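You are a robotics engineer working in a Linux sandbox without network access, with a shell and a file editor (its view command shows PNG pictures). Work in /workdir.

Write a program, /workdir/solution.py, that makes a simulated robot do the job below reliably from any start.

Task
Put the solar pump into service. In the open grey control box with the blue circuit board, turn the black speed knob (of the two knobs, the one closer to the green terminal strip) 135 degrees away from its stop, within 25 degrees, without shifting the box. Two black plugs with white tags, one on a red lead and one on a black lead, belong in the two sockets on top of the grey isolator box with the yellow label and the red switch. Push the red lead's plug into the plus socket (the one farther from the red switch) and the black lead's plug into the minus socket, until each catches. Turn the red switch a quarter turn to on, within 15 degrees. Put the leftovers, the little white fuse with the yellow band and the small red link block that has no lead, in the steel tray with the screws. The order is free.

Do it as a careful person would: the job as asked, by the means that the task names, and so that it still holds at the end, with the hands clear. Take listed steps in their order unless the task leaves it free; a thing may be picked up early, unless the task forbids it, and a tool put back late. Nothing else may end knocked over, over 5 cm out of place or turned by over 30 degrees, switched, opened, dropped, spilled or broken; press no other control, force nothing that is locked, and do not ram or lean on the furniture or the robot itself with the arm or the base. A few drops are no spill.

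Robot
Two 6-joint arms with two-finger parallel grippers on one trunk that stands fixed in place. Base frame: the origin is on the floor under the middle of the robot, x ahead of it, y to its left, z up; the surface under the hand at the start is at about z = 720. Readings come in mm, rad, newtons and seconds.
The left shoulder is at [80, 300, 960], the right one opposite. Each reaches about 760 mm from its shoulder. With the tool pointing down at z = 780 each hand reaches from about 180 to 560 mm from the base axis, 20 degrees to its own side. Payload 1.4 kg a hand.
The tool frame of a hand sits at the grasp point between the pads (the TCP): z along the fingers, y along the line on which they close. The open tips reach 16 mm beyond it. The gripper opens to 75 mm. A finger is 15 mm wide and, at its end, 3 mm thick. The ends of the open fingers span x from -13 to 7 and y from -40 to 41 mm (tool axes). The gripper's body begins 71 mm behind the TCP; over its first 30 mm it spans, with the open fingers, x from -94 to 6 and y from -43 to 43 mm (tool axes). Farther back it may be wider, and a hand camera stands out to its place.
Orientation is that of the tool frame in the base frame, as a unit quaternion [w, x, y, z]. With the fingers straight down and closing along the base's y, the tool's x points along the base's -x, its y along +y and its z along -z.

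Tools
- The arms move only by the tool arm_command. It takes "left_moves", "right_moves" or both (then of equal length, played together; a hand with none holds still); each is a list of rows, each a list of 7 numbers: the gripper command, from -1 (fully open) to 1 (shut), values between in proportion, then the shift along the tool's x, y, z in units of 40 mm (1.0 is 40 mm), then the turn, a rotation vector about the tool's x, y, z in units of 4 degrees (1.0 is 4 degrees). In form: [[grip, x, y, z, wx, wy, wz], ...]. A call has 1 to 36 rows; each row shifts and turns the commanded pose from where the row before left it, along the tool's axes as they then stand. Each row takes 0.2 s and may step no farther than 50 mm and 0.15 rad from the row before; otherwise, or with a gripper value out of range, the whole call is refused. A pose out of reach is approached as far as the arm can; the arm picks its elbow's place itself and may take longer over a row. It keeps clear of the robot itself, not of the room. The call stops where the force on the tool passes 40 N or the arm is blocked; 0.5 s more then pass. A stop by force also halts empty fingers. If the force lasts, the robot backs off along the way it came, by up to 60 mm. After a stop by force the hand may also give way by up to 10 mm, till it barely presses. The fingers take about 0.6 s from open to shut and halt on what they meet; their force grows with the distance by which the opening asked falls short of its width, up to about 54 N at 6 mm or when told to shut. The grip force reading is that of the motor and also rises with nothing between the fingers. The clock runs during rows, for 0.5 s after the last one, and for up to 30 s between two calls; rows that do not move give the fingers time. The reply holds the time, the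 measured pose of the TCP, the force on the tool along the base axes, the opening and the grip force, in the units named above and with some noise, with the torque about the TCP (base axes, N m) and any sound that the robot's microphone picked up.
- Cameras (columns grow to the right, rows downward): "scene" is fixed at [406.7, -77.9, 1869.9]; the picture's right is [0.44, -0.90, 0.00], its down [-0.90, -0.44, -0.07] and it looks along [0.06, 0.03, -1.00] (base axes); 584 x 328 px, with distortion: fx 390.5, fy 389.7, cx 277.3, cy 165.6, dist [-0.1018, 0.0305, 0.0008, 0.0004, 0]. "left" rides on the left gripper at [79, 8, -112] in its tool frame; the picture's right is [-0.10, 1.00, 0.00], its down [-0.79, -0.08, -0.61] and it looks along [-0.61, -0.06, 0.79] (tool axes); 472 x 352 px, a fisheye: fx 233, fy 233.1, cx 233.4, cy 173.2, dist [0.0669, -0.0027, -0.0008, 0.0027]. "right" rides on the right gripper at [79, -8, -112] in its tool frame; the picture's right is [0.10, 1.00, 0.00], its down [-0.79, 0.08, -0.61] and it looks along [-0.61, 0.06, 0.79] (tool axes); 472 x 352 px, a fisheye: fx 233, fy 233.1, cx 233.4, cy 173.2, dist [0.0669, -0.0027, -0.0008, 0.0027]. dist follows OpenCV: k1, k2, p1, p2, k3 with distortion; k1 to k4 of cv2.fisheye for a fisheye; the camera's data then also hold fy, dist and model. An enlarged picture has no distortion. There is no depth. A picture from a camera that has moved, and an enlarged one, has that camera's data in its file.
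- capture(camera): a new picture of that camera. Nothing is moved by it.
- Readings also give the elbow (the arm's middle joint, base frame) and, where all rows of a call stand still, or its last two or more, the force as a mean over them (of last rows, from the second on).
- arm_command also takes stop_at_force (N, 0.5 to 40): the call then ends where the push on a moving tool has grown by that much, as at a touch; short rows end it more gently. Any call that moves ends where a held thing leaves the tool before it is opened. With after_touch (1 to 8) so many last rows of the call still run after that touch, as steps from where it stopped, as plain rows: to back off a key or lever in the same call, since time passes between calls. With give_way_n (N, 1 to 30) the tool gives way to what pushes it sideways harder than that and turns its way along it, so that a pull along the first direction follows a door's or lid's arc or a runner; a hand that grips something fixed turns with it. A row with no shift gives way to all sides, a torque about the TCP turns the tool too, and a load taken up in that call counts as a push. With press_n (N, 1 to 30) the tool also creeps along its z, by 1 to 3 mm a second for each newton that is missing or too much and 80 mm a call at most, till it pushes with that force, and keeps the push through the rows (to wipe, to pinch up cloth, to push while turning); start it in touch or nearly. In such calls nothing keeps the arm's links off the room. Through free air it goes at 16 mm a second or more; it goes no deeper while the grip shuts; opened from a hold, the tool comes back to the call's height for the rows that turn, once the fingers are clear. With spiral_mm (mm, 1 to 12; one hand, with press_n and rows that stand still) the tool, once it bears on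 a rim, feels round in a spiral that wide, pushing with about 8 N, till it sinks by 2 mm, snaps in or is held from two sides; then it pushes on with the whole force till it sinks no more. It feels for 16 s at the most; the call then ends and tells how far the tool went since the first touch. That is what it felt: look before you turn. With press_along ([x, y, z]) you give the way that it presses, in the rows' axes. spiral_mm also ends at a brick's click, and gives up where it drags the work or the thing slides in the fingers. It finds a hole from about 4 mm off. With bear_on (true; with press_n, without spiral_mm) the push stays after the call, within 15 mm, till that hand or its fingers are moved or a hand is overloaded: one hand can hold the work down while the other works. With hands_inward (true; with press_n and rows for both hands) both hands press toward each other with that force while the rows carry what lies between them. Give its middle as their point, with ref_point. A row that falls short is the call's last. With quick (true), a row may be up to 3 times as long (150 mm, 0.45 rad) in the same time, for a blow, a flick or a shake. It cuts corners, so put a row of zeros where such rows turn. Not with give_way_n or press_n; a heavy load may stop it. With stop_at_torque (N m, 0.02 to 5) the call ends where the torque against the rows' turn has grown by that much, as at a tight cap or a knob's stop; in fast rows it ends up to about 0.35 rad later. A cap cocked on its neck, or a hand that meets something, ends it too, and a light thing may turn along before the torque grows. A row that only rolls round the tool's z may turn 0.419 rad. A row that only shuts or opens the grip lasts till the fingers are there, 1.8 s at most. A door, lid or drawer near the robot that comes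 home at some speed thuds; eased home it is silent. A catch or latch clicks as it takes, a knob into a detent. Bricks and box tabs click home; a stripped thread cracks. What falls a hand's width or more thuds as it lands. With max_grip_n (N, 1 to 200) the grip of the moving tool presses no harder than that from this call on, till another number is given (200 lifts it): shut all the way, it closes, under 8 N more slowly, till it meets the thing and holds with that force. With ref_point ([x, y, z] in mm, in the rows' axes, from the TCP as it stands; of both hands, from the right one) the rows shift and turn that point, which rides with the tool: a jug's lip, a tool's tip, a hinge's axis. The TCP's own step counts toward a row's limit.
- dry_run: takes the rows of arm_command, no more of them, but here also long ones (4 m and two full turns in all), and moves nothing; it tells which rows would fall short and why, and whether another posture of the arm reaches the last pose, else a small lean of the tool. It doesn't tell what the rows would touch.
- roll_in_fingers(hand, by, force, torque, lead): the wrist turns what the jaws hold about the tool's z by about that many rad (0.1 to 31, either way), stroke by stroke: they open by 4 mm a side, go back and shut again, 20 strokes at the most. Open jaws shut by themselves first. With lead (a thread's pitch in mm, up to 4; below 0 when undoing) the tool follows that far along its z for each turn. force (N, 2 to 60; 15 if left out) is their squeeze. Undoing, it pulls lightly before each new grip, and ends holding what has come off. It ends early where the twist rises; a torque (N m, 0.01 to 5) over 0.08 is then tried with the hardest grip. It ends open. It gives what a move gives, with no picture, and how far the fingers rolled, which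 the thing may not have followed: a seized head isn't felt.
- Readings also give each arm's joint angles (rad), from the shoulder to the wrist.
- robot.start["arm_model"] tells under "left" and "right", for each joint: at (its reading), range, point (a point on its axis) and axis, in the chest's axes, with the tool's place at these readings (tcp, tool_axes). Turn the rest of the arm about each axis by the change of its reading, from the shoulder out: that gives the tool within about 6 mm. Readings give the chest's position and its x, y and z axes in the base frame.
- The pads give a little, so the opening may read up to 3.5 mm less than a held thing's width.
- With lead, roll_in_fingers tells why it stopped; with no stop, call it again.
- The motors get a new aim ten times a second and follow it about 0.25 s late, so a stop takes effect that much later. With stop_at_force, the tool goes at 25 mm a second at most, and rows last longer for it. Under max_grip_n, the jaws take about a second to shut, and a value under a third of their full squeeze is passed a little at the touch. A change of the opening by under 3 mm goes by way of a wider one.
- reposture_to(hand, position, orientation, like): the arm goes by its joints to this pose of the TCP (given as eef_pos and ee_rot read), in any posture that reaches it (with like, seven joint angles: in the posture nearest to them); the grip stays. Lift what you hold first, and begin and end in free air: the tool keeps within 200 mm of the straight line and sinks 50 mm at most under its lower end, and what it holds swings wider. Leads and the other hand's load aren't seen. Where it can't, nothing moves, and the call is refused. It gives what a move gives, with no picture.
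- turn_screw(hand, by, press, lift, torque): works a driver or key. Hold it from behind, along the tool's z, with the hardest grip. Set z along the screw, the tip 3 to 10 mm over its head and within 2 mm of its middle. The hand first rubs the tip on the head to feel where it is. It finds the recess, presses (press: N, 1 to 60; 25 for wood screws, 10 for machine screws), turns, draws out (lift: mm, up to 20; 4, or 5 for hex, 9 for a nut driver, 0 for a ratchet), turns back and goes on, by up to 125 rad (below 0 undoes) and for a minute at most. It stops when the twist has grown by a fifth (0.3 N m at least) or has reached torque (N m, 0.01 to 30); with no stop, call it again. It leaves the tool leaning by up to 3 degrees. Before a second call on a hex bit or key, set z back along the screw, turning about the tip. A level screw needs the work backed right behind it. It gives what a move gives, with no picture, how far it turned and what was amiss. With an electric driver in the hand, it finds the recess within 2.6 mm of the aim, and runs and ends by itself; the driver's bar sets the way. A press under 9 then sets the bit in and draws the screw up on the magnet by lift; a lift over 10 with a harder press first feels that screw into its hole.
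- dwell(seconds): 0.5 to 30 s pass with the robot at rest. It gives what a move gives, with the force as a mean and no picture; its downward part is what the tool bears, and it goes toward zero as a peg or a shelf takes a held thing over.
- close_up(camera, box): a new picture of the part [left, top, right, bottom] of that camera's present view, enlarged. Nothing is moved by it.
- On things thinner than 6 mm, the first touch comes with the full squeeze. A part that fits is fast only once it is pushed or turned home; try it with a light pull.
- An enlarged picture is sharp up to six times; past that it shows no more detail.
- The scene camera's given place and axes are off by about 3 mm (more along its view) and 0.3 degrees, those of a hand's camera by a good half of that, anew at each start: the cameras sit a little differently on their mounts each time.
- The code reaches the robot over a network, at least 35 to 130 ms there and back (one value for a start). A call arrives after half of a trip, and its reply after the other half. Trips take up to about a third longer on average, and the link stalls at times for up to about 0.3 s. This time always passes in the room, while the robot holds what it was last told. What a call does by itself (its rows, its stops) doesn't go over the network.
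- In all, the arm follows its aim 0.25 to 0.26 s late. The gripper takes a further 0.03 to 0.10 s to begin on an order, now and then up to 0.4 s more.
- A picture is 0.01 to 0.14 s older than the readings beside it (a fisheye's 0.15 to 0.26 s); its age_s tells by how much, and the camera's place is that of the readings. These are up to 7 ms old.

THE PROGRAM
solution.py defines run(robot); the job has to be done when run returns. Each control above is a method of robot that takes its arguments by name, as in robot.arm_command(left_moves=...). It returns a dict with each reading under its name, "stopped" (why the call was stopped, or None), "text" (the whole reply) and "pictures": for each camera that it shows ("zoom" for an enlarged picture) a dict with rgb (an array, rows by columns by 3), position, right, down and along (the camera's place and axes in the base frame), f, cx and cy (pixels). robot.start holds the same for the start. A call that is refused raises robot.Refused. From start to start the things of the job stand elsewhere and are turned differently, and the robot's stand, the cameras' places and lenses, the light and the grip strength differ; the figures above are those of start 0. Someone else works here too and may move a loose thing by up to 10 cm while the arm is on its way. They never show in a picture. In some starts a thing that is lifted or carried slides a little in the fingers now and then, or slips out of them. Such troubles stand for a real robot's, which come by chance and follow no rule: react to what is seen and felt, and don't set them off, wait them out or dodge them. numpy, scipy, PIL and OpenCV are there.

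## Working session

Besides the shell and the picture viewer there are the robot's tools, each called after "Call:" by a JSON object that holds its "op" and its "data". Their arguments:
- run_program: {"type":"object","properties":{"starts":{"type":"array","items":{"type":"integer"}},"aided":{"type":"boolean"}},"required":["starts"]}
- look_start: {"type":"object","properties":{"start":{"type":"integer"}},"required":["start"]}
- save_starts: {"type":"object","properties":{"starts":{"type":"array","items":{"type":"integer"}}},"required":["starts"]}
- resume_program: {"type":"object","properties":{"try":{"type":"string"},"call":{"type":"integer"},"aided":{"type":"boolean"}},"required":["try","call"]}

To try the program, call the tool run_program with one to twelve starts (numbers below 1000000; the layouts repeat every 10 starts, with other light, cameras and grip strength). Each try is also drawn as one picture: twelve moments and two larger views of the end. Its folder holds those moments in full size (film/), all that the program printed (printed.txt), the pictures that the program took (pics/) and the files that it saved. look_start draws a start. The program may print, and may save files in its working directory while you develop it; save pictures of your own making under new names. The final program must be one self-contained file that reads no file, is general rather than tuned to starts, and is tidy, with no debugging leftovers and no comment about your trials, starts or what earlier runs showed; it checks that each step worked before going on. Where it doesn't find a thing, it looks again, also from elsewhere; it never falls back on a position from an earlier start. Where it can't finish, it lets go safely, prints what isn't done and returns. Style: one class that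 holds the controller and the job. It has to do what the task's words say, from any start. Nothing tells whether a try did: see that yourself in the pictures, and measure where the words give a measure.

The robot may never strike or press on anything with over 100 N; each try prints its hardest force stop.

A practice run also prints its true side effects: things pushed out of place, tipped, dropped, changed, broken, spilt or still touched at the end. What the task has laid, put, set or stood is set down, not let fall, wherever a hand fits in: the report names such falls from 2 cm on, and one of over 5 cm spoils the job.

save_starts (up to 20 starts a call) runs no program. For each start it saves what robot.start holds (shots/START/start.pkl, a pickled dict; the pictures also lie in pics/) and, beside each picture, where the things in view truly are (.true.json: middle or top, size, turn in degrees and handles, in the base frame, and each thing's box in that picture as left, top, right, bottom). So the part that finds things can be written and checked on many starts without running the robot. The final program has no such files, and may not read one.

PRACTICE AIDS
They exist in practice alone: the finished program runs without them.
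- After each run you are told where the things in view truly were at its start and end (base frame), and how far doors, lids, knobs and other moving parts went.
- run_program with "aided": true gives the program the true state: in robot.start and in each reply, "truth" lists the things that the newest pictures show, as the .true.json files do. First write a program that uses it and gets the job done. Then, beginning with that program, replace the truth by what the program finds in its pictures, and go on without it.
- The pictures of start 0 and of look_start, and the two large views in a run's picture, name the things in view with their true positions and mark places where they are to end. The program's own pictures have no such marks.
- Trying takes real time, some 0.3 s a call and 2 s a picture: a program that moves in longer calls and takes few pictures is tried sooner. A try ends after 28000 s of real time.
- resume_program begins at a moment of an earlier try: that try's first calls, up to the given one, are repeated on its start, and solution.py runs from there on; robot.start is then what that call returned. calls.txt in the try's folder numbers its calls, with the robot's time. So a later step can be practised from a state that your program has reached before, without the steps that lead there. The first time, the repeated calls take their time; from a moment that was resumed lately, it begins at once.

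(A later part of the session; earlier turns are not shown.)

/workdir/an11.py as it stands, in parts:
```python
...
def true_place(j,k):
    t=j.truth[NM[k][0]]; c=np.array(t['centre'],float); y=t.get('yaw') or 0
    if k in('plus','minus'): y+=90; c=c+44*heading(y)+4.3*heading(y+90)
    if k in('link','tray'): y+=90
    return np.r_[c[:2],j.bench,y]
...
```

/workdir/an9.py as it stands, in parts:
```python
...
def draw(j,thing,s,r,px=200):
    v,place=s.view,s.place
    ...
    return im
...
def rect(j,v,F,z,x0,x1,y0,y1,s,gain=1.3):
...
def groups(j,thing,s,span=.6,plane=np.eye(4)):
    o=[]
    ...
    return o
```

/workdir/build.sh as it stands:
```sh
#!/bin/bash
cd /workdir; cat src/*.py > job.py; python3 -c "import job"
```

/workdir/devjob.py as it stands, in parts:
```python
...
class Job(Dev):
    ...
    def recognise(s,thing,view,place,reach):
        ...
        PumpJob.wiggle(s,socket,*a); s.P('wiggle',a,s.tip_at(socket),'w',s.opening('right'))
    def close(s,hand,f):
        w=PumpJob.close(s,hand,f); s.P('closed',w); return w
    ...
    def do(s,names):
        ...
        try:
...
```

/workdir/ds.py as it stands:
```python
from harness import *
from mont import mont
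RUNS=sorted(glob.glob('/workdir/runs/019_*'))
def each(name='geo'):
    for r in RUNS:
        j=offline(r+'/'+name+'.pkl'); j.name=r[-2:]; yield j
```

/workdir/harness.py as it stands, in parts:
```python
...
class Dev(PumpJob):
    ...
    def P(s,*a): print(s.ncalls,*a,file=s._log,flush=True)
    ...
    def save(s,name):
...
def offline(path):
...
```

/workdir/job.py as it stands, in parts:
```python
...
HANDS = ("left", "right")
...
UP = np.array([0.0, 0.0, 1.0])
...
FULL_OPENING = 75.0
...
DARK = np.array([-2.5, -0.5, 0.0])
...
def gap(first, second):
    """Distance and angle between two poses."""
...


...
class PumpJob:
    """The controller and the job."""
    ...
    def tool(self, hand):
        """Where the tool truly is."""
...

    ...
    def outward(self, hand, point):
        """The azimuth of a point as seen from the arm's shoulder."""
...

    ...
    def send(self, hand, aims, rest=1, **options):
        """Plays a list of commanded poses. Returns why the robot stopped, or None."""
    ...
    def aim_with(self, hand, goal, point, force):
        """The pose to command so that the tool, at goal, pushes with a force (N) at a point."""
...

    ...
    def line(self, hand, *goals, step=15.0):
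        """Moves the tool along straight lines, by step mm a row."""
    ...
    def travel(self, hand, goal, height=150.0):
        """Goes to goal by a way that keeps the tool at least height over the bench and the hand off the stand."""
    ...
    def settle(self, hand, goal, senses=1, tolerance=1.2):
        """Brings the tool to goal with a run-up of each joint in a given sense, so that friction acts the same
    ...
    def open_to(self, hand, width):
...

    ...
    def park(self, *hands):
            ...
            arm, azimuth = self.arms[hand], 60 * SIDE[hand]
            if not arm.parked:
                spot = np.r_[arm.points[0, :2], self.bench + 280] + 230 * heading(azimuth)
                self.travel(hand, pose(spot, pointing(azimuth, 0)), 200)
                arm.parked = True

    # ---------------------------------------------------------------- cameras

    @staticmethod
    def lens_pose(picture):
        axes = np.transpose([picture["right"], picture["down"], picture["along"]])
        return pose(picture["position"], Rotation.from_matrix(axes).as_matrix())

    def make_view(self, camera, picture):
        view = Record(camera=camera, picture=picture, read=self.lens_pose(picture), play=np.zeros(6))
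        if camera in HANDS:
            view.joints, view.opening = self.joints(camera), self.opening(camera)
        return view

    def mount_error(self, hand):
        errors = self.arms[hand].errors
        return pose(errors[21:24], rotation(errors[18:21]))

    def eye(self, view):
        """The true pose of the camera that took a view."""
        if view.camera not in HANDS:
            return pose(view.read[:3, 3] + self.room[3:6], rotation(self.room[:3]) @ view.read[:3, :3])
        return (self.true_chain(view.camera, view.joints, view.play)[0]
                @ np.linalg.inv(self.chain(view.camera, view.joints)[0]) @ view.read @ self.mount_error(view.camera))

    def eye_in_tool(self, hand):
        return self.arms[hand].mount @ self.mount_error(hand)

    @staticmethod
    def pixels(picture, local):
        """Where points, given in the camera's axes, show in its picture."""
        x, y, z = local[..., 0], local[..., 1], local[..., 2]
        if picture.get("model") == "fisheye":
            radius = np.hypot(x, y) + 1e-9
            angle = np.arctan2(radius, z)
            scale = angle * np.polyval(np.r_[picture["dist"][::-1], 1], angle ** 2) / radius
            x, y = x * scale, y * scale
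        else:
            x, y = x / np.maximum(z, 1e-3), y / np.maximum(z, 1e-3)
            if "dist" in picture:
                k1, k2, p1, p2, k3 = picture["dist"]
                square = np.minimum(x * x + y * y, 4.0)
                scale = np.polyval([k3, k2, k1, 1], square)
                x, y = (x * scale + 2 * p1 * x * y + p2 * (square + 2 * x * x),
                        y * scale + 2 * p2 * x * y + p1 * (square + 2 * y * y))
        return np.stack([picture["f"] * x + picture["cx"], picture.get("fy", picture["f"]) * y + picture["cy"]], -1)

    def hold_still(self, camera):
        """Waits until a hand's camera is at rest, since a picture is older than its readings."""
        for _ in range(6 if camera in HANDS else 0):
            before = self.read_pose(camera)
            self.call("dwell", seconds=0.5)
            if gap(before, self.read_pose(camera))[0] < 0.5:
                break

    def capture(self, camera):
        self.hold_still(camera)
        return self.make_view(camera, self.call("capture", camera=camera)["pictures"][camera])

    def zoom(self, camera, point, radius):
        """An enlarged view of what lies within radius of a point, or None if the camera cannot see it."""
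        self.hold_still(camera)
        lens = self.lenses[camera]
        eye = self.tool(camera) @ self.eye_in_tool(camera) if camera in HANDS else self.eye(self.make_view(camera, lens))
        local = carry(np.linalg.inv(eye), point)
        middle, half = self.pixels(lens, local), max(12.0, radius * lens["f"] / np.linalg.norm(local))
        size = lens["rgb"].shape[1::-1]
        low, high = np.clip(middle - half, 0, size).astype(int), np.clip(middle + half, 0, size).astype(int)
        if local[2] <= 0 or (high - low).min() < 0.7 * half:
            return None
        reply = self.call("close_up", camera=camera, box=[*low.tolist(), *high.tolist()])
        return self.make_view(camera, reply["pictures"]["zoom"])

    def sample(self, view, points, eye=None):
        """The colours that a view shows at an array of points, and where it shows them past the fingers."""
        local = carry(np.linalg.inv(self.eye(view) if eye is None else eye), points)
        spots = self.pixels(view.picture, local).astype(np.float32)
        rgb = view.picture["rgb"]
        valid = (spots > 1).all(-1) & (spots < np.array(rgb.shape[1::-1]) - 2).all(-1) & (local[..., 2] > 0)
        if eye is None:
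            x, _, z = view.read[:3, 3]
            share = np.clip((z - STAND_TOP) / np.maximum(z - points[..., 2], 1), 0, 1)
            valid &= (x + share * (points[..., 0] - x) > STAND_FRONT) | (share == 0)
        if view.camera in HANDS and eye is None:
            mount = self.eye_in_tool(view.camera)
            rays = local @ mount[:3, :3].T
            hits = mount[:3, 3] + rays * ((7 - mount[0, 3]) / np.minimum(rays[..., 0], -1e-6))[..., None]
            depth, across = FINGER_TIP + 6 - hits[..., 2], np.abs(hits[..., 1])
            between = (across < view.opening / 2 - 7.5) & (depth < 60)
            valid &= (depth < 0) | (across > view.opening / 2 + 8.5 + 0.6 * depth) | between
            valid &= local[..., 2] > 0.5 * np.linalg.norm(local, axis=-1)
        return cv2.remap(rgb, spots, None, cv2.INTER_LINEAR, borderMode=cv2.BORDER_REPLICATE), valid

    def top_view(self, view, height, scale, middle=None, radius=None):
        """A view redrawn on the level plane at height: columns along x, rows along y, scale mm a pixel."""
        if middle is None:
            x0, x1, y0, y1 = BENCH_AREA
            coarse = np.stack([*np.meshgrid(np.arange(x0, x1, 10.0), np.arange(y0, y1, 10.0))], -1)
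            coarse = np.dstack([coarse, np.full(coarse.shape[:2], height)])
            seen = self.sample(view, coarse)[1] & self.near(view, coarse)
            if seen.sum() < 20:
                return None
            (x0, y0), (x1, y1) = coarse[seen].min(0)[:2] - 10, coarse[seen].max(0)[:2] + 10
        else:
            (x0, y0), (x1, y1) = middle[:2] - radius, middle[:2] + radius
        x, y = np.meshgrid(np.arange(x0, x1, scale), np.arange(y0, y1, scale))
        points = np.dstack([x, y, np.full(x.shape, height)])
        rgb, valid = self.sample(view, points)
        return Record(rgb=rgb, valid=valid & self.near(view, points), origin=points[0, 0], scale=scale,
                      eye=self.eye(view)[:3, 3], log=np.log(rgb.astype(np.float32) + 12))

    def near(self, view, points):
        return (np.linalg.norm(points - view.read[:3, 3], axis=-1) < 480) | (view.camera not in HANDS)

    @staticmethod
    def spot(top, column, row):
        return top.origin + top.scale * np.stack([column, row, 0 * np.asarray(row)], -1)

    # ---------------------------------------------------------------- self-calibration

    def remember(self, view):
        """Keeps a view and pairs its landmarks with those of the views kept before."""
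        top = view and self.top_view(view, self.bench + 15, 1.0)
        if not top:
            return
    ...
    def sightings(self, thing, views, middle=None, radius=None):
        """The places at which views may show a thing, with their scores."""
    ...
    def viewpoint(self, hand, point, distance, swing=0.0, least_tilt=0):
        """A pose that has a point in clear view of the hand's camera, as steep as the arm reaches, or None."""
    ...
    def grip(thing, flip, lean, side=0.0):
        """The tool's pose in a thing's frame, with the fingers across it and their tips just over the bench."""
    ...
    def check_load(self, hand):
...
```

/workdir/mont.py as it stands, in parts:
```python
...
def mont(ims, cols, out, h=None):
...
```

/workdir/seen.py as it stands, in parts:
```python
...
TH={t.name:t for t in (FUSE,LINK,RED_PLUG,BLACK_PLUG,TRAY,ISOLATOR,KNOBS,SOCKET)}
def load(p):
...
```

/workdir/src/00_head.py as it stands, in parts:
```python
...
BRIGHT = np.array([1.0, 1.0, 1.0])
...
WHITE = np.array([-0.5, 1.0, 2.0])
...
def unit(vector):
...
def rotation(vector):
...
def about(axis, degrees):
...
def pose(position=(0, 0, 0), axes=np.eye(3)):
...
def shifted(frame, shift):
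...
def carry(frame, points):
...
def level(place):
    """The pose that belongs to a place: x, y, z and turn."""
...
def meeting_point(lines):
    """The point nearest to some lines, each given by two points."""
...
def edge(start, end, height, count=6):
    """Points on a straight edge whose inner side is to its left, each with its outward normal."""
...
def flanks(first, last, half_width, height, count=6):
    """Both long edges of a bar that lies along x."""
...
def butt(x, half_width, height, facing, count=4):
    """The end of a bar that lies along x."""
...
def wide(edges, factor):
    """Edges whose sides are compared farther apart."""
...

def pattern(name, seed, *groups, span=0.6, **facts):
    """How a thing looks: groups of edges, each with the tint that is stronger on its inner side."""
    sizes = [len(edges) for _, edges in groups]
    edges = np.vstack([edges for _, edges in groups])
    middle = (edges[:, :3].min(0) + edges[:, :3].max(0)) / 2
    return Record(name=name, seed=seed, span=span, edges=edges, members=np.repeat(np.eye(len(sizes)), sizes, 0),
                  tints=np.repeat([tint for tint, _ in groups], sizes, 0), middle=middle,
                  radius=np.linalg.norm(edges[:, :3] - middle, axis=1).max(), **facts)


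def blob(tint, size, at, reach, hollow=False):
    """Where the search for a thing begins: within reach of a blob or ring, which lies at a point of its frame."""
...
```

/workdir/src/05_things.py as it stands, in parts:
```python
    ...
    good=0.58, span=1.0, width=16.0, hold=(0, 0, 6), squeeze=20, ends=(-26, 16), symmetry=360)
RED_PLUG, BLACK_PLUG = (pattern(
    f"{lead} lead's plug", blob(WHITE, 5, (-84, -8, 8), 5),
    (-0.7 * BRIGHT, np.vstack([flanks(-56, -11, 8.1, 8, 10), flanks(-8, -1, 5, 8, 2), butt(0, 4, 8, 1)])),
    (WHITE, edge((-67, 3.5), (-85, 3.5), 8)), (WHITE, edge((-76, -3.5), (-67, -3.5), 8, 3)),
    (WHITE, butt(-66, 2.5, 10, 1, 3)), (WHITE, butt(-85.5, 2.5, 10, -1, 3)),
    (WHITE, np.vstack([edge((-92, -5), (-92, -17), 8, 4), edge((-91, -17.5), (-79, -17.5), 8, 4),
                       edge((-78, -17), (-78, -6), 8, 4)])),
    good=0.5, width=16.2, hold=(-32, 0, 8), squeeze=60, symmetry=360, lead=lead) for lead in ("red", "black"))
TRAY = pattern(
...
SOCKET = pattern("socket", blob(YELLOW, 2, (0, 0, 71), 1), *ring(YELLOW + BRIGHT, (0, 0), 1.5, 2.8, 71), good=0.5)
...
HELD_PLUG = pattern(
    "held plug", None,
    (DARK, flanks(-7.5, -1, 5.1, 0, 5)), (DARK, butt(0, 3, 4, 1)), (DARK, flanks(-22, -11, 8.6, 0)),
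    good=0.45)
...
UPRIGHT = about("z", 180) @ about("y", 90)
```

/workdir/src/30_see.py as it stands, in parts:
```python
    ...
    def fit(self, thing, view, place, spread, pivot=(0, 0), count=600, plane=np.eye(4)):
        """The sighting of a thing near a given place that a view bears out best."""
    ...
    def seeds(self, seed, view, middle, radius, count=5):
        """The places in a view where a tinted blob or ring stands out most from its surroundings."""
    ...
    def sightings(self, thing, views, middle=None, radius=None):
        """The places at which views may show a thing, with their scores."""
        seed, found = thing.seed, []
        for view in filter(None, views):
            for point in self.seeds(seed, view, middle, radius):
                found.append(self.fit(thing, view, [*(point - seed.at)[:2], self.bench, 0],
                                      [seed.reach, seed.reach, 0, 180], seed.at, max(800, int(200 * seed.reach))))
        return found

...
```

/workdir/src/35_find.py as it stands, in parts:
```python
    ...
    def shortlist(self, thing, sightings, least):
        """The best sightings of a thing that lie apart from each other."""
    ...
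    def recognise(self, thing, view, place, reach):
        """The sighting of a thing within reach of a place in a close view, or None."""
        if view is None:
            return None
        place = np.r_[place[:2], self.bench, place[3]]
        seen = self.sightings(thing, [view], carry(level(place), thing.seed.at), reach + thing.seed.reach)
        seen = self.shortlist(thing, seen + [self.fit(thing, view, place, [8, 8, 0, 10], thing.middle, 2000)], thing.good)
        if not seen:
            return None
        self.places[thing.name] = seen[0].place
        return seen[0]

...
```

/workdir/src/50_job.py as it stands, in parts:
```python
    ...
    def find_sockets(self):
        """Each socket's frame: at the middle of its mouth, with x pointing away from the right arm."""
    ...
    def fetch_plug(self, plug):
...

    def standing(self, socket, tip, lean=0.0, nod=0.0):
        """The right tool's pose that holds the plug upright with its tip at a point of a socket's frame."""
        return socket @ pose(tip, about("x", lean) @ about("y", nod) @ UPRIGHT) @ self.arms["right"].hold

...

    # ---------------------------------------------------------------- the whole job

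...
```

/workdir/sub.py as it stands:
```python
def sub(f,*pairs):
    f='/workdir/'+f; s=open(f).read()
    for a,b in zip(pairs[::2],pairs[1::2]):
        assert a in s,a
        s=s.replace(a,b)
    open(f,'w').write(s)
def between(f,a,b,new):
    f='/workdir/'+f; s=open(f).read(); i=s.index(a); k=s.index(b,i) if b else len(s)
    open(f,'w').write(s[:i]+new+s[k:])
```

View /workdir/v/a.png

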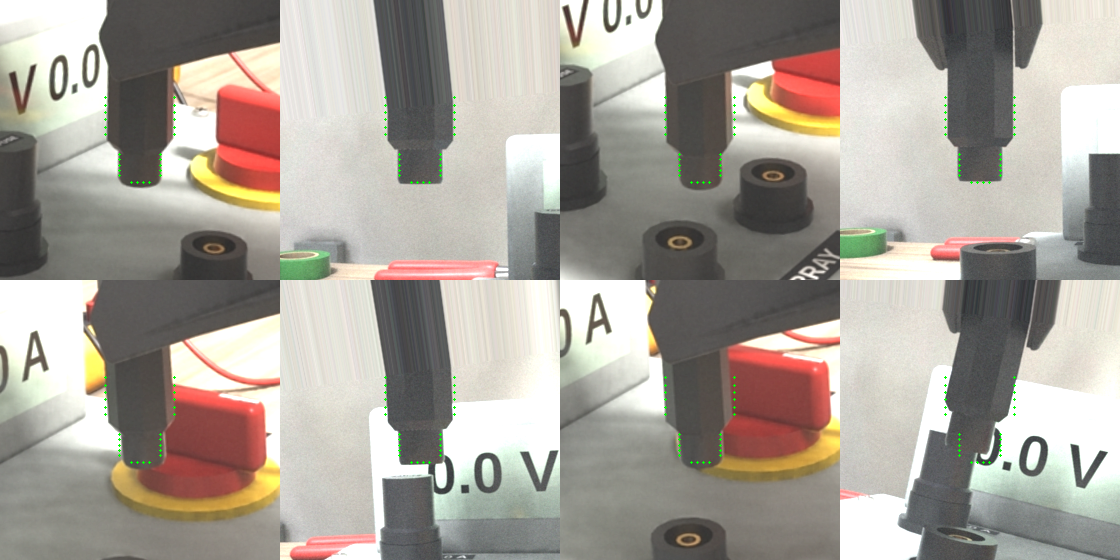

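```bash
cd /workdir; python3 - <<'E'
from sub import *
between('src/50_job.py','    def standing(','    # ---------------------------------------------------------------- the whole job','''    @staticmethod
    def standing(mating, tip, lean=0.0, nod=0.0):
        """The right tool's pose that holds the plug upright with its tip at a point of the socket's frame."""
        return mating.socket @ pose(tip, about("x", lean) @ about("y", nod) @ UPRIGHT) @ mating.hold

    def tip_at(self, mating):
        """Where the held plug's tip is in the socket's frame."""
        return (np.linalg.inv(mating.socket) @ self.tool("right") @ np.linalg.inv(mating.hold))[:3, 3]

    def pushing(self, mating, tip, force, lean=0.0, nod=0.0):
        return self.aim_with("right", self.standing(mating, tip, lean, nod), carry(mating.socket, tip),
                             mating.socket[:3, :3] @ force)

    def watch_socket(self, socket):
        """Takes the left hand's camera to where it sees a socket from the side."""
        point = socket[:3, 3] + 25 * UP
        for azimuth in (-52, -45, -38, -30):
            goal = self.viewpoint("left", point, 320, azimuth - self.outward("left", point), 55)
            if goal is not None:
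                self.open_to("left", FULL_OPENING)
                return self.travel("left", goal, 200)
        raise RuntimeError("the socket cannot be watched")

    def sight_plug(self, mating):
        """The socket's mouth and the plug's pose from the views of both hands, or None."""
        plug, mouth = self.tool("right") @ np.linalg.inv(mating.hold), mating.socket[:3, 3]
        mouths, tips, normals = [], [], []
        for hand, spread in (("left", [14, 18, 0, 25]), ("right", [12, 4, 0, 0])):
            view = self.zoom(hand, (mouth + plug[:3, 3]) / 2 + 10 * UP, 55)
            ring_seen = self.recognise(SOCKET, view, np.r_[mouth, 0], 15)
            if not ring_seen:
                return None
            score, outline = self.side_fit(HELD_PLUG, view, plug, spread)
            if score < HELD_PLUG.good:
                return None
            eye = self.eye(view)[:3, 3]
            mouths.append((eye, ring_seen.place[:3] + SOCKET.seed.at))
            tips.append((eye, outline[:3, 3]))
            normals.append(np.cross(outline[:3, 3] - eye, outline[:3, 0]))
        along = unit(np.cross(*normals))
        swing = np.cross(plug[:3, 0], along * np.sign(along @ plug[:3, 0]))
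        return meeting_point(mouths), pose(meeting_point(tips), rotation(swing) @ plug[:3, :3])

    def gauge_plug(self, mating):
        """Measures how the plug sits in the fingers and where the socket is, until the two agree with the aim."""
        for height in (52, 52, 60, 45, 56):
            self.line("right", self.standing(mating, (0, 0, height)))
            self.check_load("right")
            seen = self.sight_plug(mating)
            if seen:
                before, mating.socket = mating.hold, pose(seen[0], mating.socket[:3, :3])
                mating.hold = np.linalg.inv(seen[1]) @ self.tool("right")
                shift, turn = gap(np.linalg.inv(mating.hold), np.linalg.inv(self.arms["right"].hold))
                if shift > 25 or turn > 22:
                    break
                if gap(np.linalg.inv(mating.hold), np.linalg.inv(before))[0] < 3:
                    return
        raise RuntimeError("the plug sits badly in the fingers")

    def enter(self, mating):
        """Feels the plug into a socket: tilted, its tip is drawn over the mouth until it dips in, then stood up."""
        hand, phases = "right", np.arange(16) * np.pi / 4
        self.line(hand, self.standing(mating, (-3, 0, 16), nod=12), step=8)
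        self.settle(hand, self.standing(mating, (-2, 0, 5), nod=12))
        self.send(hand, [self.pushing(mating, (-3, 0, z), (0, 0, -push), nod=12)
                         for z, push in ((2, 0), (0, 0.5), (0, 1.5), (0, 2))])
        self.send(hand, [self.pushing(mating, (min(0, phase - 3), 0, -1),
                                      (min(2.5, 0.4 * phase), 0.8 * np.sin(phase), -3), nod=12) for phase in phases])
        tip = np.r_[self.tip_at(mating)[:2], -1.5]
        self.send(hand, [self.pushing(mating, tip, (2.5 * share, 0.8 * np.sin(phase), -4), nod=12 * share)
                         for phase, share in zip(phases, np.linspace(1, 0, 16))])
        self.wiggle(mating, -6, -6, -3)
        return self.tip_at(mating)[2] < -2.0

    def wiggle(self, mating, first, last, after):
        """Rocks the plug about its tip while the upward force goes from first to last, and ends with after."""
        tip, phases = self.tip_at(mating) + UP, np.arange(24) * np.pi / 4
        aims = [self.pushing(mating, tip, force * UP, 2 * np.sin(phase), 2 * np.cos(phase))
                for phase, force in zip(phases, np.linspace(first, last, 24))]
        self.send("right", aims + [self.pushing(mating, tip, after * UP)])

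    def seat(self, mating):
        """Pushes the plug in until it snaps, and tries it with a light pull."""
        for force in (12, 17, 22):
            self.wiggle(mating, -4, -force, -3)
            if "snap" in self.reading["text"]:
                break
        tip = self.tip_at(mating)
        self.send("right", [self.pushing(mating, tip, force * UP) for force in range(-2, 8)], rest=3)
        return self.tip_at(mating)[2] - tip[2] < 5

    def plug_in(self, plug):
        hand = "right"
        self.sockets = self.sockets or self.find_sockets()
        self.fetch_plug(plug)
        mating = Record(socket=self.sockets[plug.lead], hold=self.arms[hand].hold)
        self.travel(hand, self.standing(mating, (-90, 0, 52)), 110)
        self.check_load(hand)
        self.watch_socket(mating.socket)
        for _ in range(4):
            self.gauge_plug(mating)
            if self.enter(mating) and self.seat(mating):
                break
            self.wiggle(mating, 0, 3, 0)
            self.line(hand, self.standing(mating, np.r_[self.tip_at(mating)[:2], 25]), step=8)
        else:
            raise RuntimeError(f"the {plug.name} did not catch")
        self.send(hand, [self.pushing(mating, self.tip_at(mating), np.zeros(3))], rest=3)
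        self.open_to(hand, 30)
        self.line(hand, shifted(self.tool(hand), -70 * self.tool(hand)[:3, 2]), step=10)
        self.places.pop(plug.name)
        self.zoom("left", mating.socket[:3, 3] + 45 * UP, 62)

''')
sub('src/05_things.py','(DARK, flanks(-22, -11, 8.6, 0)),','(DARK, wide(flanks(-23, -11, 8.5, 0), 2)),')
sub('devjob.py','''    def close(s''','''    def sight_plug(s,m):
        p=s.tool('right')@np.linalg.inv(m.hold); r=PumpJob.sight_plug(s,m)
        s.P('sight',r and f"mouth {r[0]} tip {r[1][:3,3]} d {r[1][:3,3]-p[:3,3]} ax {57.3*r[1][:2,0]}"); return r
    def side_fit(s,*a):
        r=PumpJob.side_fit(s,*a); s.P('side',a[0].name,a[1].camera[0],round(r[0],2)); s.__dict__.setdefault('sides',[]).append((a[0].name,a[1],a[2],r,s.ncalls)); return r
    def seat(s,m):
        r=PumpJob.seat(s,m); s.P('seat',r,s.tip_at(m)); return r
    def close(s''')
E
./build.sh; cat > solution.py <<'E'
import sys; sys.path.insert(0,'/workdir')
from devjob import *
def run(robot):
    j=Job(robot,'/workdir/runs/021_start10/c255.pkl',187); a=j.arms['right']; a.load=RED_PLUG; a.hold=j.grip(RED_PLUG,180,-22); a.parked=False; j.arms['left'].parked=True
    j.fetch_plug=lambda p:None; j.tries=1; j.saving=False
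    j.do('red'); del j.fetch_plug; j.save('red')
    j.park(*HANDS); j.capture('scene'); j.save('red2')
E
```

```text
(no output)
```

Call:
{"op": "resume_program", "data": {"try": "021_start10", "call": 187, "aided": true}}

```text
start 10: the program ran to its end; ended at 441 s after 35 calls; force stops 0; side effects: none; picture: runs/023_start10/film.png
truly, at the start (base frame, mm): plus array plug middle [419.0, -21.0, 729.0], turned 0.0 degrees; array isolator box middle [680.0, -230.0, 780.0], turned -90.0 degrees; minus array plug middle [451.0, 220.0, 729.0], turned 171.0 degrees; isolator switch middle [665.0, -278.0, 794.0], turned to 0.0 degrees (shut 0.0, open 90.0); yellow-banded suspect fuse middle [216.0, 2.0, 725.0], turned -177.0 degrees; screw tray middle [274.0, -308.0, 728.0], turned 163.0 degrees; tank sensor link middle [214.0, -30.0, 727.0], turned -90.0 degrees; knurled cover screw middle [281.0, -273.0, 728.0], turned -148.0 degrees; knurled cover screw middle [274.0, -295.0, 728.0], turned -148.0 degrees; knurled cover screw middle [268.0, -317.0, 728.0], turned -148.0 degrees; knurled cover screw middle [261.0, -339.0, 728.0], turned -148.0 degrees; battery gland nut middle [509.0, 366.0, 767.0], turned to 0.0 degrees (shut 0.0, open 180.0); solar gland nut middle [502.0, 342.0, 767.0], turned to 0.0 degrees (shut 0.0, open 180.0); pump gland nut middle [492.0, 307.0, 767.0], turned to 0.0 degrees (shut 0.0, open 180.0); black array lead middle [417.0, 582.0, 723.0]; red array lead middle [440.0, -293.0, 723.0]
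truly, at the end (base frame, mm): speed knob middle [592.0, 238.0, 773.0], turned to 30.9 degrees (shut 0.0, open 270.0); plus array plug middle [637.0, -148.0, 829.0], turned 109.0 degrees; array isolator box middle [680.0, -230.0, 780.0], turned -90.0 degrees; minus array plug middle [451.0, 220.0, 729.0], turned 171.0 degrees; isolator switch middle [665.0, -278.0, 794.0], turned to 0.0 degrees (shut 0.0, open 90.0); yellow-banded suspect fuse middle [307.0, -295.0, 729.0], turned 72.0 degrees; screw tray middle [275.0, -309.0, 728.0], turned 164.0 degrees; tank sensor link middle [290.0, -340.0, 731.0], turned 161.0 degrees; knurled cover screw middle [262.0, -339.0, 728.0], turned -148.0 degrees; knurled cover screw middle [268.0, -318.0, 728.0], turned -148.0 degrees; knurled cover screw middle [275.0, -295.0, 728.0], turned -148.0 degrees; knurled cover screw middle [281.0, -273.0, 728.0], turned -148.0 degrees; black array lead middle [417.0, 582.0, 723.0]; battery gland nut middle [509.0, 366.0, 767.0], turned to 0.0 degrees (shut 0.0, open 180.0); solar gland nut middle [502.0, 342.0, 767.0], turned to 0.0 degrees (shut 0.0, open 180.0); sealed battery No. 1 middle [480.0, -700.0, 770.0], turned -86.0 degrees
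truly, parts that move: isolator switch turns from 0 (shut) to 90 (open) degrees: 0 at the start, 0 to 0 on the way, 0 at the end; battery gland nut turns from 0 (shut) to 180 (open) degrees: 0 at the start, 0 to 0 on the way, 0 at the end; solar gland nut turns from 0 (shut) to 180 (open) degrees: 0 at the start, 0 to 0 on the way, 0 at the end; pump gland nut turns from 0 (shut) to 180 (open) degrees: 0 at the start, 0 to 0 on the way, 0 at the end; speed knob turns from 0 (shut) to 270 (open) degrees: 30.9 at the start, 30.9 to 30.9 on the way, 30.9 at the end; sensor gland nut turns from 0 (shut) to 180 (open) degrees: 0 at the start, 0 to 0 on the way, 0 at the end; timer knob turns from 0 (shut) to 270 (open) degrees: 0 at the start, 0 to 0 on the way, 0 at the end
```

```bash
cd /workdir; cat $(ls -d runs/* | tail -1)/log.txt | cut -c1-260
```

```text
194 see socket l 0.92 [ 643.1 -152.5   12.8] | None
194 side held plug l 0.94
196 see socket r 0.85 [ 645.9 -149.    -0.4] | None
196 side held plug r 0.92
196 sight mouth [ 641.5 -150.3  792. ] tip [ 634.4 -147.   836.3] d [-9.7 -1.1 -1.8] ax [-2.8 -0.7]
199 see socket l 0.89 [ 643.2 -152.7   62.8] | None
199 side held plug l 0.94
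201 see socket r 0.86 [ 646.  -150.1 -130.9] | None
201 side held plug r 0.93
201 sight mouth [ 642.2 -151.2  791.6] tip [ 639.6 -149.   840.5] d [ 0.7 -0.  -0.5] ax [-0.3  0.1]
209 wiggle (-6, -6, -3) [ 0.6  1.4 -2.8] w 16.0
210 wiggle (-4, -12, -3) [ 0.8  1.1 -4.1] w 16.0
211 wiggle (-4, -17, -3) [ 1.   1.1 -5.2] w 16.0
212   >> arm_command heard: snap
212 wiggle (-4, -22, -3) [-0.5  1.7 -7.9] w 16.0
213 seat True [ 2.   1.3 -4.4]
218 == plug_in red lead's plug ok 163s t=431
218 saved red
222 saved red2
```

View /workdir/runs/023_start10/film.png

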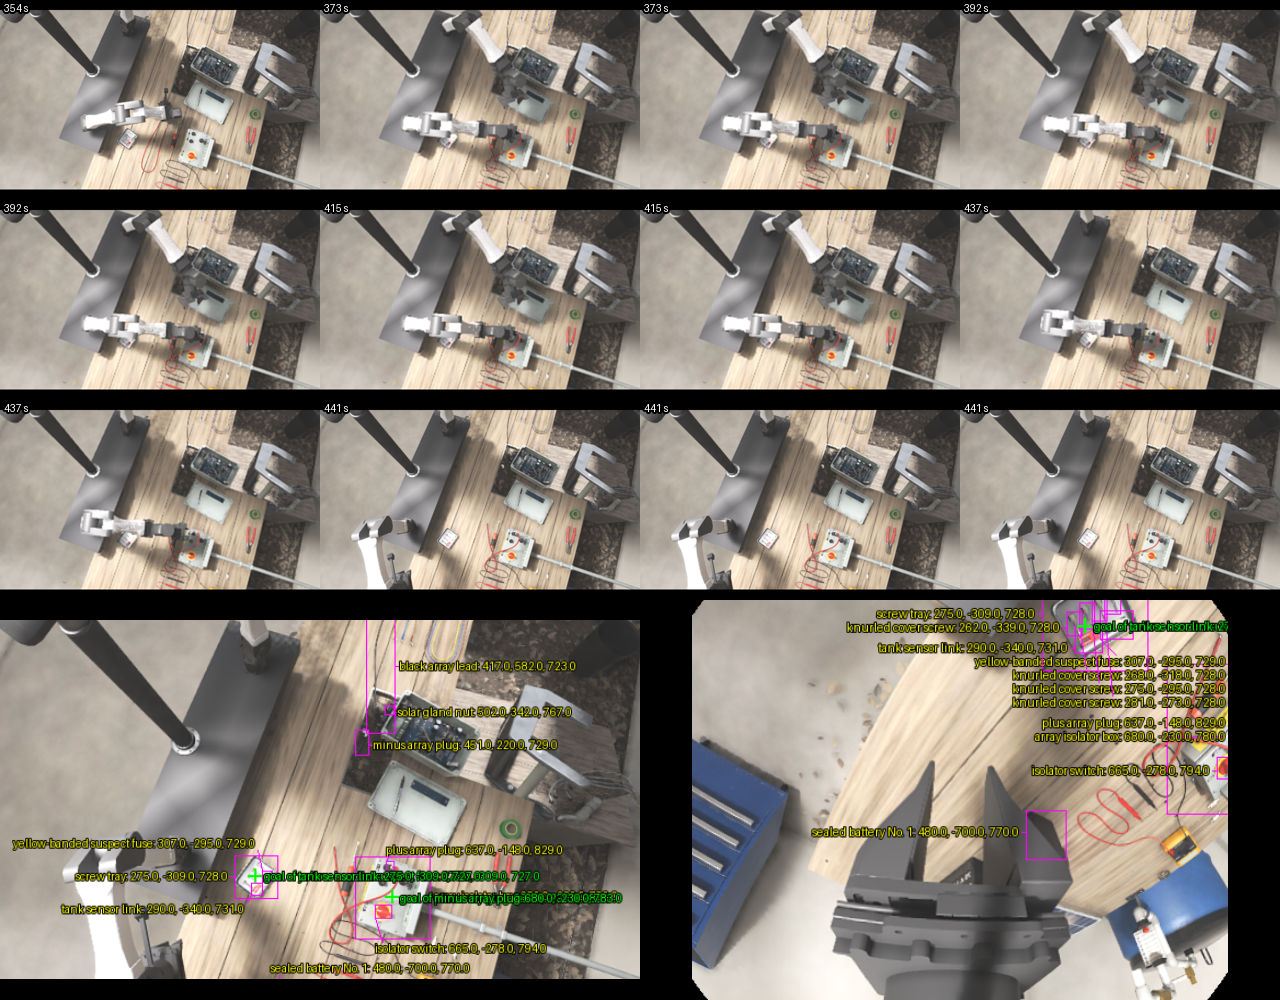

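```bash
cd /workdir; ls runs/023_start10/pics runs/023_start10/film | tr '\n' ' '; python3 - <<'E'
from an9 import *
j=offline('runs/023_start10/red2.pkl')
V=j.allviews[-2:]
s=V[1].picture['rgb'][170:328,230:430,::-1]
mont([V[0].picture['rgb'][...,::-1].copy(),cv2.resize(s,None,fx=3,fy=3,interpolation=cv2.INTER_CUBIC)],2,'v/a.png')
E
```

```text
runs/023_start10/film: 00_354s.png 01_373s.png 02_373s.png 03_392s.png 04_392s.png 05_415s.png 06_415s.png 07_437s.png 08_437s.png 09_441s.png 10_441s.png 11_441s.png  runs/023_start10/pics: 230_zoom.json 230_zoom.png 232_zoom.json 232_zoom.png 235_zoom.json 235_zoom.png 237_zoom.json 237_zoom.png 256_zoom.json 256_zoom.png 261_scene.json 261_scene.png 
```

View /workdir/v/a.png

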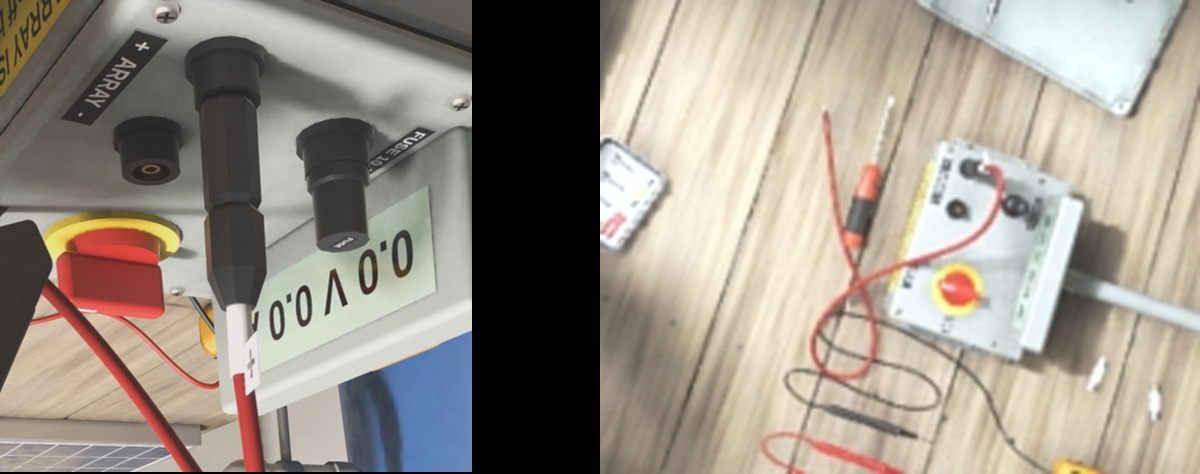

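```bash
cd /workdir; cat an13.py; grep -n "black lead" runs/021_start10/log.txt | cut -c1-200; python3 - <<'E'
from seen import *
ims=[]
for j in each():
    for k in ('minus',):
        v=j.shots[k][0]; s=max(j.sightings(RED_PLUG,[v]),key=lambda s:s.score)
        ims.append(rect(j,v,level(s.place),8,-110,15,-28,22,.33,1.1))
j=load('runs/021_start10')
for n,v,pl,r,c in j.seen:
    if n.startswith('black') and v and len(ims)<12 and pl[1]<0:
        s=j.fit(RED_PLUG,v,np.r_[pl[:2],j.bench,pl[3]],[8,8,0,10],RED_PLUG.middle,2000); print(c,s.score,groups(j,RED_PLUG,s))
        ims.append(rect(j,v,level(s.place),8,-110,15,-28,22,.33,1.1))
mont(ims,3,'v/a.png')
E
```

```text
from an11 import *
NM['switch']=('isolator switch',ISOLATOR)
for j in each():
    o=[]
    for k in sys.argv[1].split(','):
        t0=time.time(); S=j.shortlist(NM[k][1],j.sightings(NM[k][1],j.views),.3); tp=true_place(j,k)
        o.append(k+' '+' '.join(f"{s.view.camera[0]}{s.score*100:.0f}{'*' if np.linalg.norm((s.place-tp)[:2])<20 else ''}" for s in S)+f' {time.time()-t0:.0f}s |')
    print(j.name,*o,flush=True)
54:260 see black lead's plug l 0.76 [449.2 178.6 -97.9] | c=[451, 220, 729] y=171 t=90
55:261 pick black lead's plug left [0.17, 0.0, -0.98] 0
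56:265 see black lead's plug l 0.73 [447.6 175.6 -97.9] | c=[451, 220, 729] y=171 t=90
61:289 see black lead's plug r NONE near [ 344.4 -151.5] | c=[347, -104, 729] y=165 t=85
62:295 see black lead's plug r NONE near [ 343.6 -147.8] | c=[347, -104, 729] y=165 t=85
63:313 see black lead's plug r NONE near [ 347.6 -149.5] | c=[347, -104, 729] y=165 t=85
64:319 see black lead's plug r NONE near [ 340.2 -145.7] | c=[347, -104, 729] y=165 t=85
65:325 see black lead's plug r NONE near [ 348.1 -146.7] | c=[347, -104, 729] y=165 t=85
66:331 see black lead's plug r NONE near [ 340.8 -147.6] | c=[347, -104, 729] y=165 t=85
67:337 see black lead's plug r NONE near [ 336.7 -145.7] | c=[347, -104, 729] y=165 t=85
68:374 TROUBLE plug_in RuntimeError("the black lead's plug was not found")
69:376 == plug_in black lead's plug the black lead's plug was not found 218s t=692
289 0.46502371145028604 [45, 93, 79, 94, 72, 13]
295 0.44952376119029436 [45, 93, 84, 93, 75, 7]
313 0.46323209707768154 [47, 92, 85, 94, 75, 9]
```

View /workdir/v/a.png

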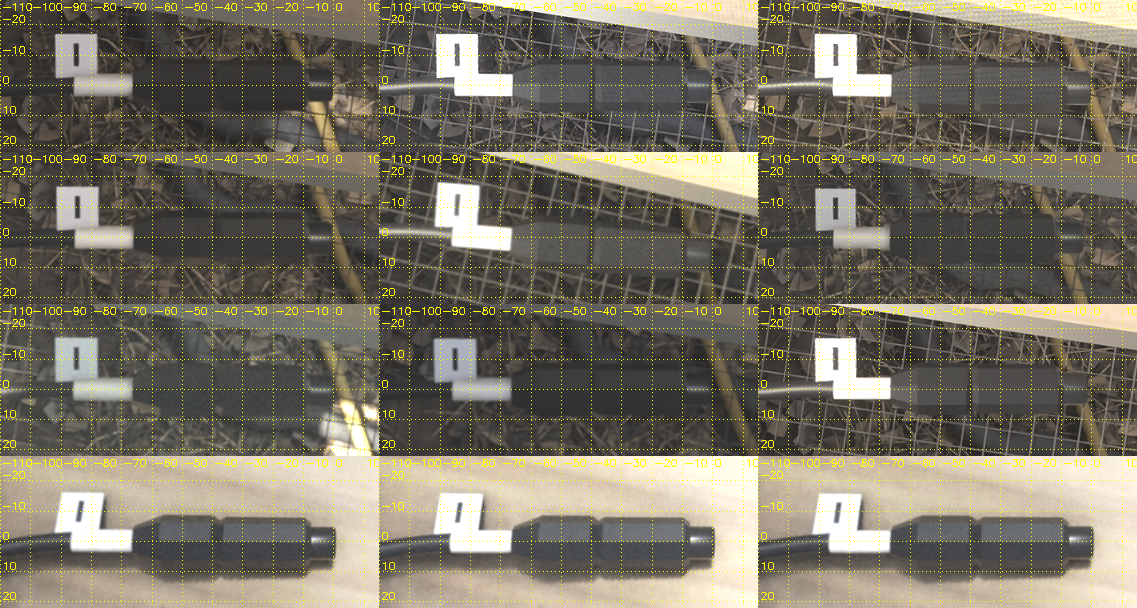

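```bash
cd /workdir; python3 - <<'E'
from sub import *
sub('src/00_head.py','span=0.6, **facts):','span=0.6, other_looks=(), **facts):',
'''    return Record(name=name, seed=seed, span=span, edges=edges, members=np.repeat(np.eye(len(sizes)), sizes, 0),
                  tints=np.repeat([tint for tint, _ in groups], sizes, 0), middle=middle,
''','''    return Record(name=name, seed=seed, span=span, other_looks=other_looks, edges=edges, middle=middle,
                  members=np.repeat(np.eye(len(sizes)), sizes, 0), tints=np.repeat([tint for tint, _ in groups], sizes, 0),
''')
sub('src/05_things.py','RED_PLUG, BLACK_PLUG = (pattern(','''ROLLED_PLUG = pattern(
    "plug, whichever way its tag points", blob(-BRIGHT, 7, (-35, 0, 8), 18),
    (-0.7 * BRIGHT, wide(edge((-56, -8.6), (-11, -8.6), 8, 10), 2)), (-0.7 * BRIGHT, wide(edge((-11, 8.6), (-56, 8.6), 8, 10), 2)),
    (-0.7 * BRIGHT, wide(np.vstack([flanks(-8, -1, 5, 8, 2), butt(0, 4, 8, 1)]), 1.5)),
    (WHITE, wide(flanks(-77, -68, 3.5, 8, 3), 1.5)), (WHITE, wide(butt(-66, 2.5, 10, 1, 3), 2)))
RED_PLUG, BLACK_PLUG = (pattern(''','good=0.5, width=16.2,','other_looks=[ROLLED_PLUG], good=0.55, width=16.2,')
between('src/30_see.py','        seed, found = thing.seed, []','    def side_fit','''        found = []
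        for look in (thing, *thing.other_looks):
            seed = look.seed
            for view in filter(None, views):
                for point in self.seeds(seed, view, middle, radius):
                    found.append(self.fit(look, view, [*(point - seed.at)[:2], self.bench, 0],
                                          [seed.reach, seed.reach, 0, 180], seed.at, max(800, int(200 * seed.reach))))
        return found

''')
sub('src/35_find.py','''        seen = self.sightings(thing, [view], carry(level(place), thing.seed.at), reach + thing.seed.reach)
        seen = self.shortlist(thing, seen + [self.fit(thing, view, place, [8, 8, 0, 10], thing.middle, 2000)], thing.good)
''','''        seen = self.sightings(thing, [view], carry(level(place), thing.seed.at), reach + thing.seed.reach)
        seen += [self.fit(look, view, place, [8, 8, 0, 10], thing.middle, 2000) for look in (thing, *thing.other_looks)]
        seen = self.shortlist(thing, seen, thing.good)
''')
E
./build.sh; cat an11.py | head -20; python3 - <<'E'
from seen import *
j=load('runs/021_start10')
for n,v,pl,r,c in j.seen:
    if 'plug' in n and v:
        s=PumpJob.recognise(j,TH[n],v,pl,30); print(c,n[:5],r and round(r.score,2),s and (round(s.score,2),s.place,groups(j,ROLLED_PLUG,s)))
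for j in each():
    t0=time.time(); o=[]
    for th in (Record(**{**vars(RED_PLUG),'other_looks':()}),ROLLED_PLUG):
        S=j.sightings(th,j.views); P=[true_place(j,k) for k in ('plus','minus')]
        K=[]
        for s in sorted(S,key=lambda s:-s.score):
            if not any(np.linalg.norm(s.place[:2]-k.place[:2])<20 for k in K): K.append(s)
        o.append(' '.join(f"{s.view.camera[0]}{s.score*100:.0f}"+''.join(c for c,p in zip('+-',P) if np.linalg.norm((s.place-p)[:2])<20)+(f"({s.place[0]:.0f},{s.place[1]:.0f})" if s.score>.55 and min(np.linalg.norm((s.place-p)[:2]) for p in P)>20 else '') for s in K[:6]))
    print(j.name,' | '.join(o),round(time.time()-t0))
E
```

```text
from an9 import *
NM={'fuse':('yellow-banded suspect fuse',FUSE),'link':('tank sensor link',LINK),'plus':('plus array plug',RED_PLUG),'minus':('minus array plug',BLACK_PLUG),'tray':('screw tray',TRAY)}
def true_place(j,k):
    t=j.truth[NM[k][0]]; c=np.array(t['centre'],float); y=t.get('yaw') or 0
    if k in('plus','minus'): y+=90; c=c+44*heading(y)+4.3*heading(y+90)
    if k in('link','tray'): y+=90
    return np.r_[c[:2],j.bench,y]
def desc(way): 
    return way and f"{way.hand[0]} z{np.round(way.hold[:3,2],2).tolist()} skew{way.skew} c{way.cost:.1f}"
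if __name__=='__main__':
  for j in each():
    tp=true_place(j,'tray'); tray=j.fit(TRAY,j.shots['tray'][0],tp,[6,6,0,5]); o=[f'tray {tp[[0,1,3]]} {tray.score:.2f}']
    for k in ('link','fuse'):
        th=NM[k][1]; t0=time.time(); slots=j.slots(th,tray); way=j.plan(th,true_place(j,k),slots)
        g=way and j.first_reached(way.hand,way.hold,slots)
        o.append(f'\n   {k} {desc(way)} slotcosts {slots[0].cost:.1f} {slots[-1].cost:.1f} ->'+(f'{g.cost:.1f} {carry(np.linalg.inv(level(tp)),g.place[:3])[:2]}' if g else '')+f' {time.time()-t0:.0f}s')
        if g: j.places[th.name]=g.place
    o.append('plus '+str(desc(j.way_to_plug(RED_PLUG,true_place(j,'plus')))))
    print(j.name,*o,flush=True)
176 red l 0.78 (np.float64(0.78), array([417.5,  29.6, 719.5,  90.2]), [65, 80, 74, 92, 94])
180 red l 0.78 (np.float64(0.78), array([417.2,  24.9, 719.5,  90.2]), [31, 82, 78, 91, 94])
260 black 0.76 (np.float64(0.76), array([449.1, 178.6, 719.5, -98. ]), [36, 50, 84, 92, 93])
265 black 0.73 (np.float64(0.73), array([447.7, 175.7, 719.5, -97.9]), [48, 51, 34, 85, 91])
289 black None (np.float64(0.56), array([ 344.8, -147. ,  719.5, -100.5]), [75, 49, 44, 91, 94])
295 black None (np.float64(0.57), array([ 344.4, -147. ,  719.5, -100.7]), [75, 51, 43, 89, 90])
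313 black None (np.float64(0.57), array([ 344.4, -147.4,  719.5, -100.8]), [73, 46, 50, 89, 93])
319 black None (np.float64(0.56), array([ 345.1, -146.6,  719.5, -100.7]), [70, 49, 45, 87, 93])
325 black None (np.float64(0.56), array([ 344.7, -146.7,  719.5, -100.8]), [70, 50, 46, 89, 92])
331 black None (np.float64(0.56), array([ 345.6, -148. ,  719.5, -101. ]), [70, 47, 46, 89, 93])
337 black None (np.float64(0.57), array([ 345.5, -147.9,  719.5, -101.2]), [69, 51, 46, 88, 90])
10 r85+ l67- r49 r49 l47 l46 | r82+ r64(575,-437) l62(542,418) r62(226,-346) r59(659,-438) l58(567,421) 21
12 l86+ l69- l66(629,523) l66(756,236) l63(590,366) l56(616,452) | r81+ l77(750,370) s75(557,-192) l70(721,344) l68(457,456) l67(617,335) 18
13 l85+ l66- l63(757,363) l60(626,487) r60(595,235) l51 | r78+ l66(742,354) l65(627,449) l64(413,10) l64(431,331) l62(710,366) 18
14 r88+ s77- l61(799,463) l53 l47 r46 | r81+ s67(612,-243) l65(672,151) r60(302,-129) l60(632,349) l58(461,-37) 18
15 r89+ l61(476,175) l61(562,183) r55 l53 l53 | l89+ l72(462,451) l67(472,291) l67(726,159) r66(572,19) l64(414,55) 19
16 s90+ s66- r48 r45 l45 l43 | l81+ r76+ r61(388,-248) l60(400,-32) r59(544,-432) r58(605,138) 18
17 s86+ l70- l58(540,84) r55 l52 l51 | s79+ l61(646,453) l59(607,458) r59(462,97) l59(758,361) r58(730,-61) 19
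18 r86+ s70- r51 l48 r47 l44 | s80+ l70(466,8) r66(734,-388) r56(250,-183) r56(633,-387) r56(286,-91) 18
19 s88+ l62(585,368) l61(469,226) l60(751,241) l59- l58(386,-82) | s88+ l81(821,252) l72(626,332) l69(745,363) l67(769,408) l67(738,299) 19
```

```bash
cd /workdir; python3 - <<'E'
from seen import *
j=load('runs/021_start10'); ims=[]
for n,v,pl,r,c in j.seen:
    if c in (180,289,331):
        s=j.fit(ROLLED_PLUG,v,np.r_[pl[:2],j.bench,pl[3]],[8,8,0,10],RED_PLUG.middle,2000); print(c,s.score,carry(np.linalg.inv(level(s.place)),j.eye(v)[:3,3])); ims.append(draw(j,ROLLED_PLUG,s,55,400))
mont(ims,3,'v/a.png')
for j in each():
    if j.name not in ('15','19'): continue
    p=true_place(j,'minus'); q=carry(level(p),RED_PLUG.seed.at)
    for v in j.views:
        if j.sample(v,q[None,None])[1].all() and j.near(v,q):
            S=j.seeds(RED_PLUG.seed,v,None,None,30); d=np.linalg.norm((S-q)[:,:2],axis=1)
            print(j.name,v.camera,round(j.fit(RED_PLUG,v,p,[8,8,0,10],RED_PLUG.middle,2000).score,2),d.argmin(),d.min().round(1),end=' ; ')
E
```

```text
180 0.6029940967438279 [-28.3  10.3 247.9]
289 0.5647910179817406 [  3.2 -39.7 271.6]
331 0.5562552096860935 [  0.7 -39.3 268. ]
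15 scene 0.46 0 7.2 ; 15 scene 0.52 0 7.2 ; 15 scene 0.48 0 7.9 ; 15 left 0.53 0 8.3 ; 15 left 0.53 0 6.6 ; 15 left 0.47 0 8.0 ; 15 left 0.56 0 6.2 ; 15 left 0.39 0 9.9 ; 15 left 0.32 0 22.9 ; 19 scene 0.58 0 6.2 ; 19 scene 0.55 0 6.2 ; 19 left 0.58 0 7.5 ; 19 left 0.56 0 11.1 ; 19 left 0.27 28 22.5 ; 
```

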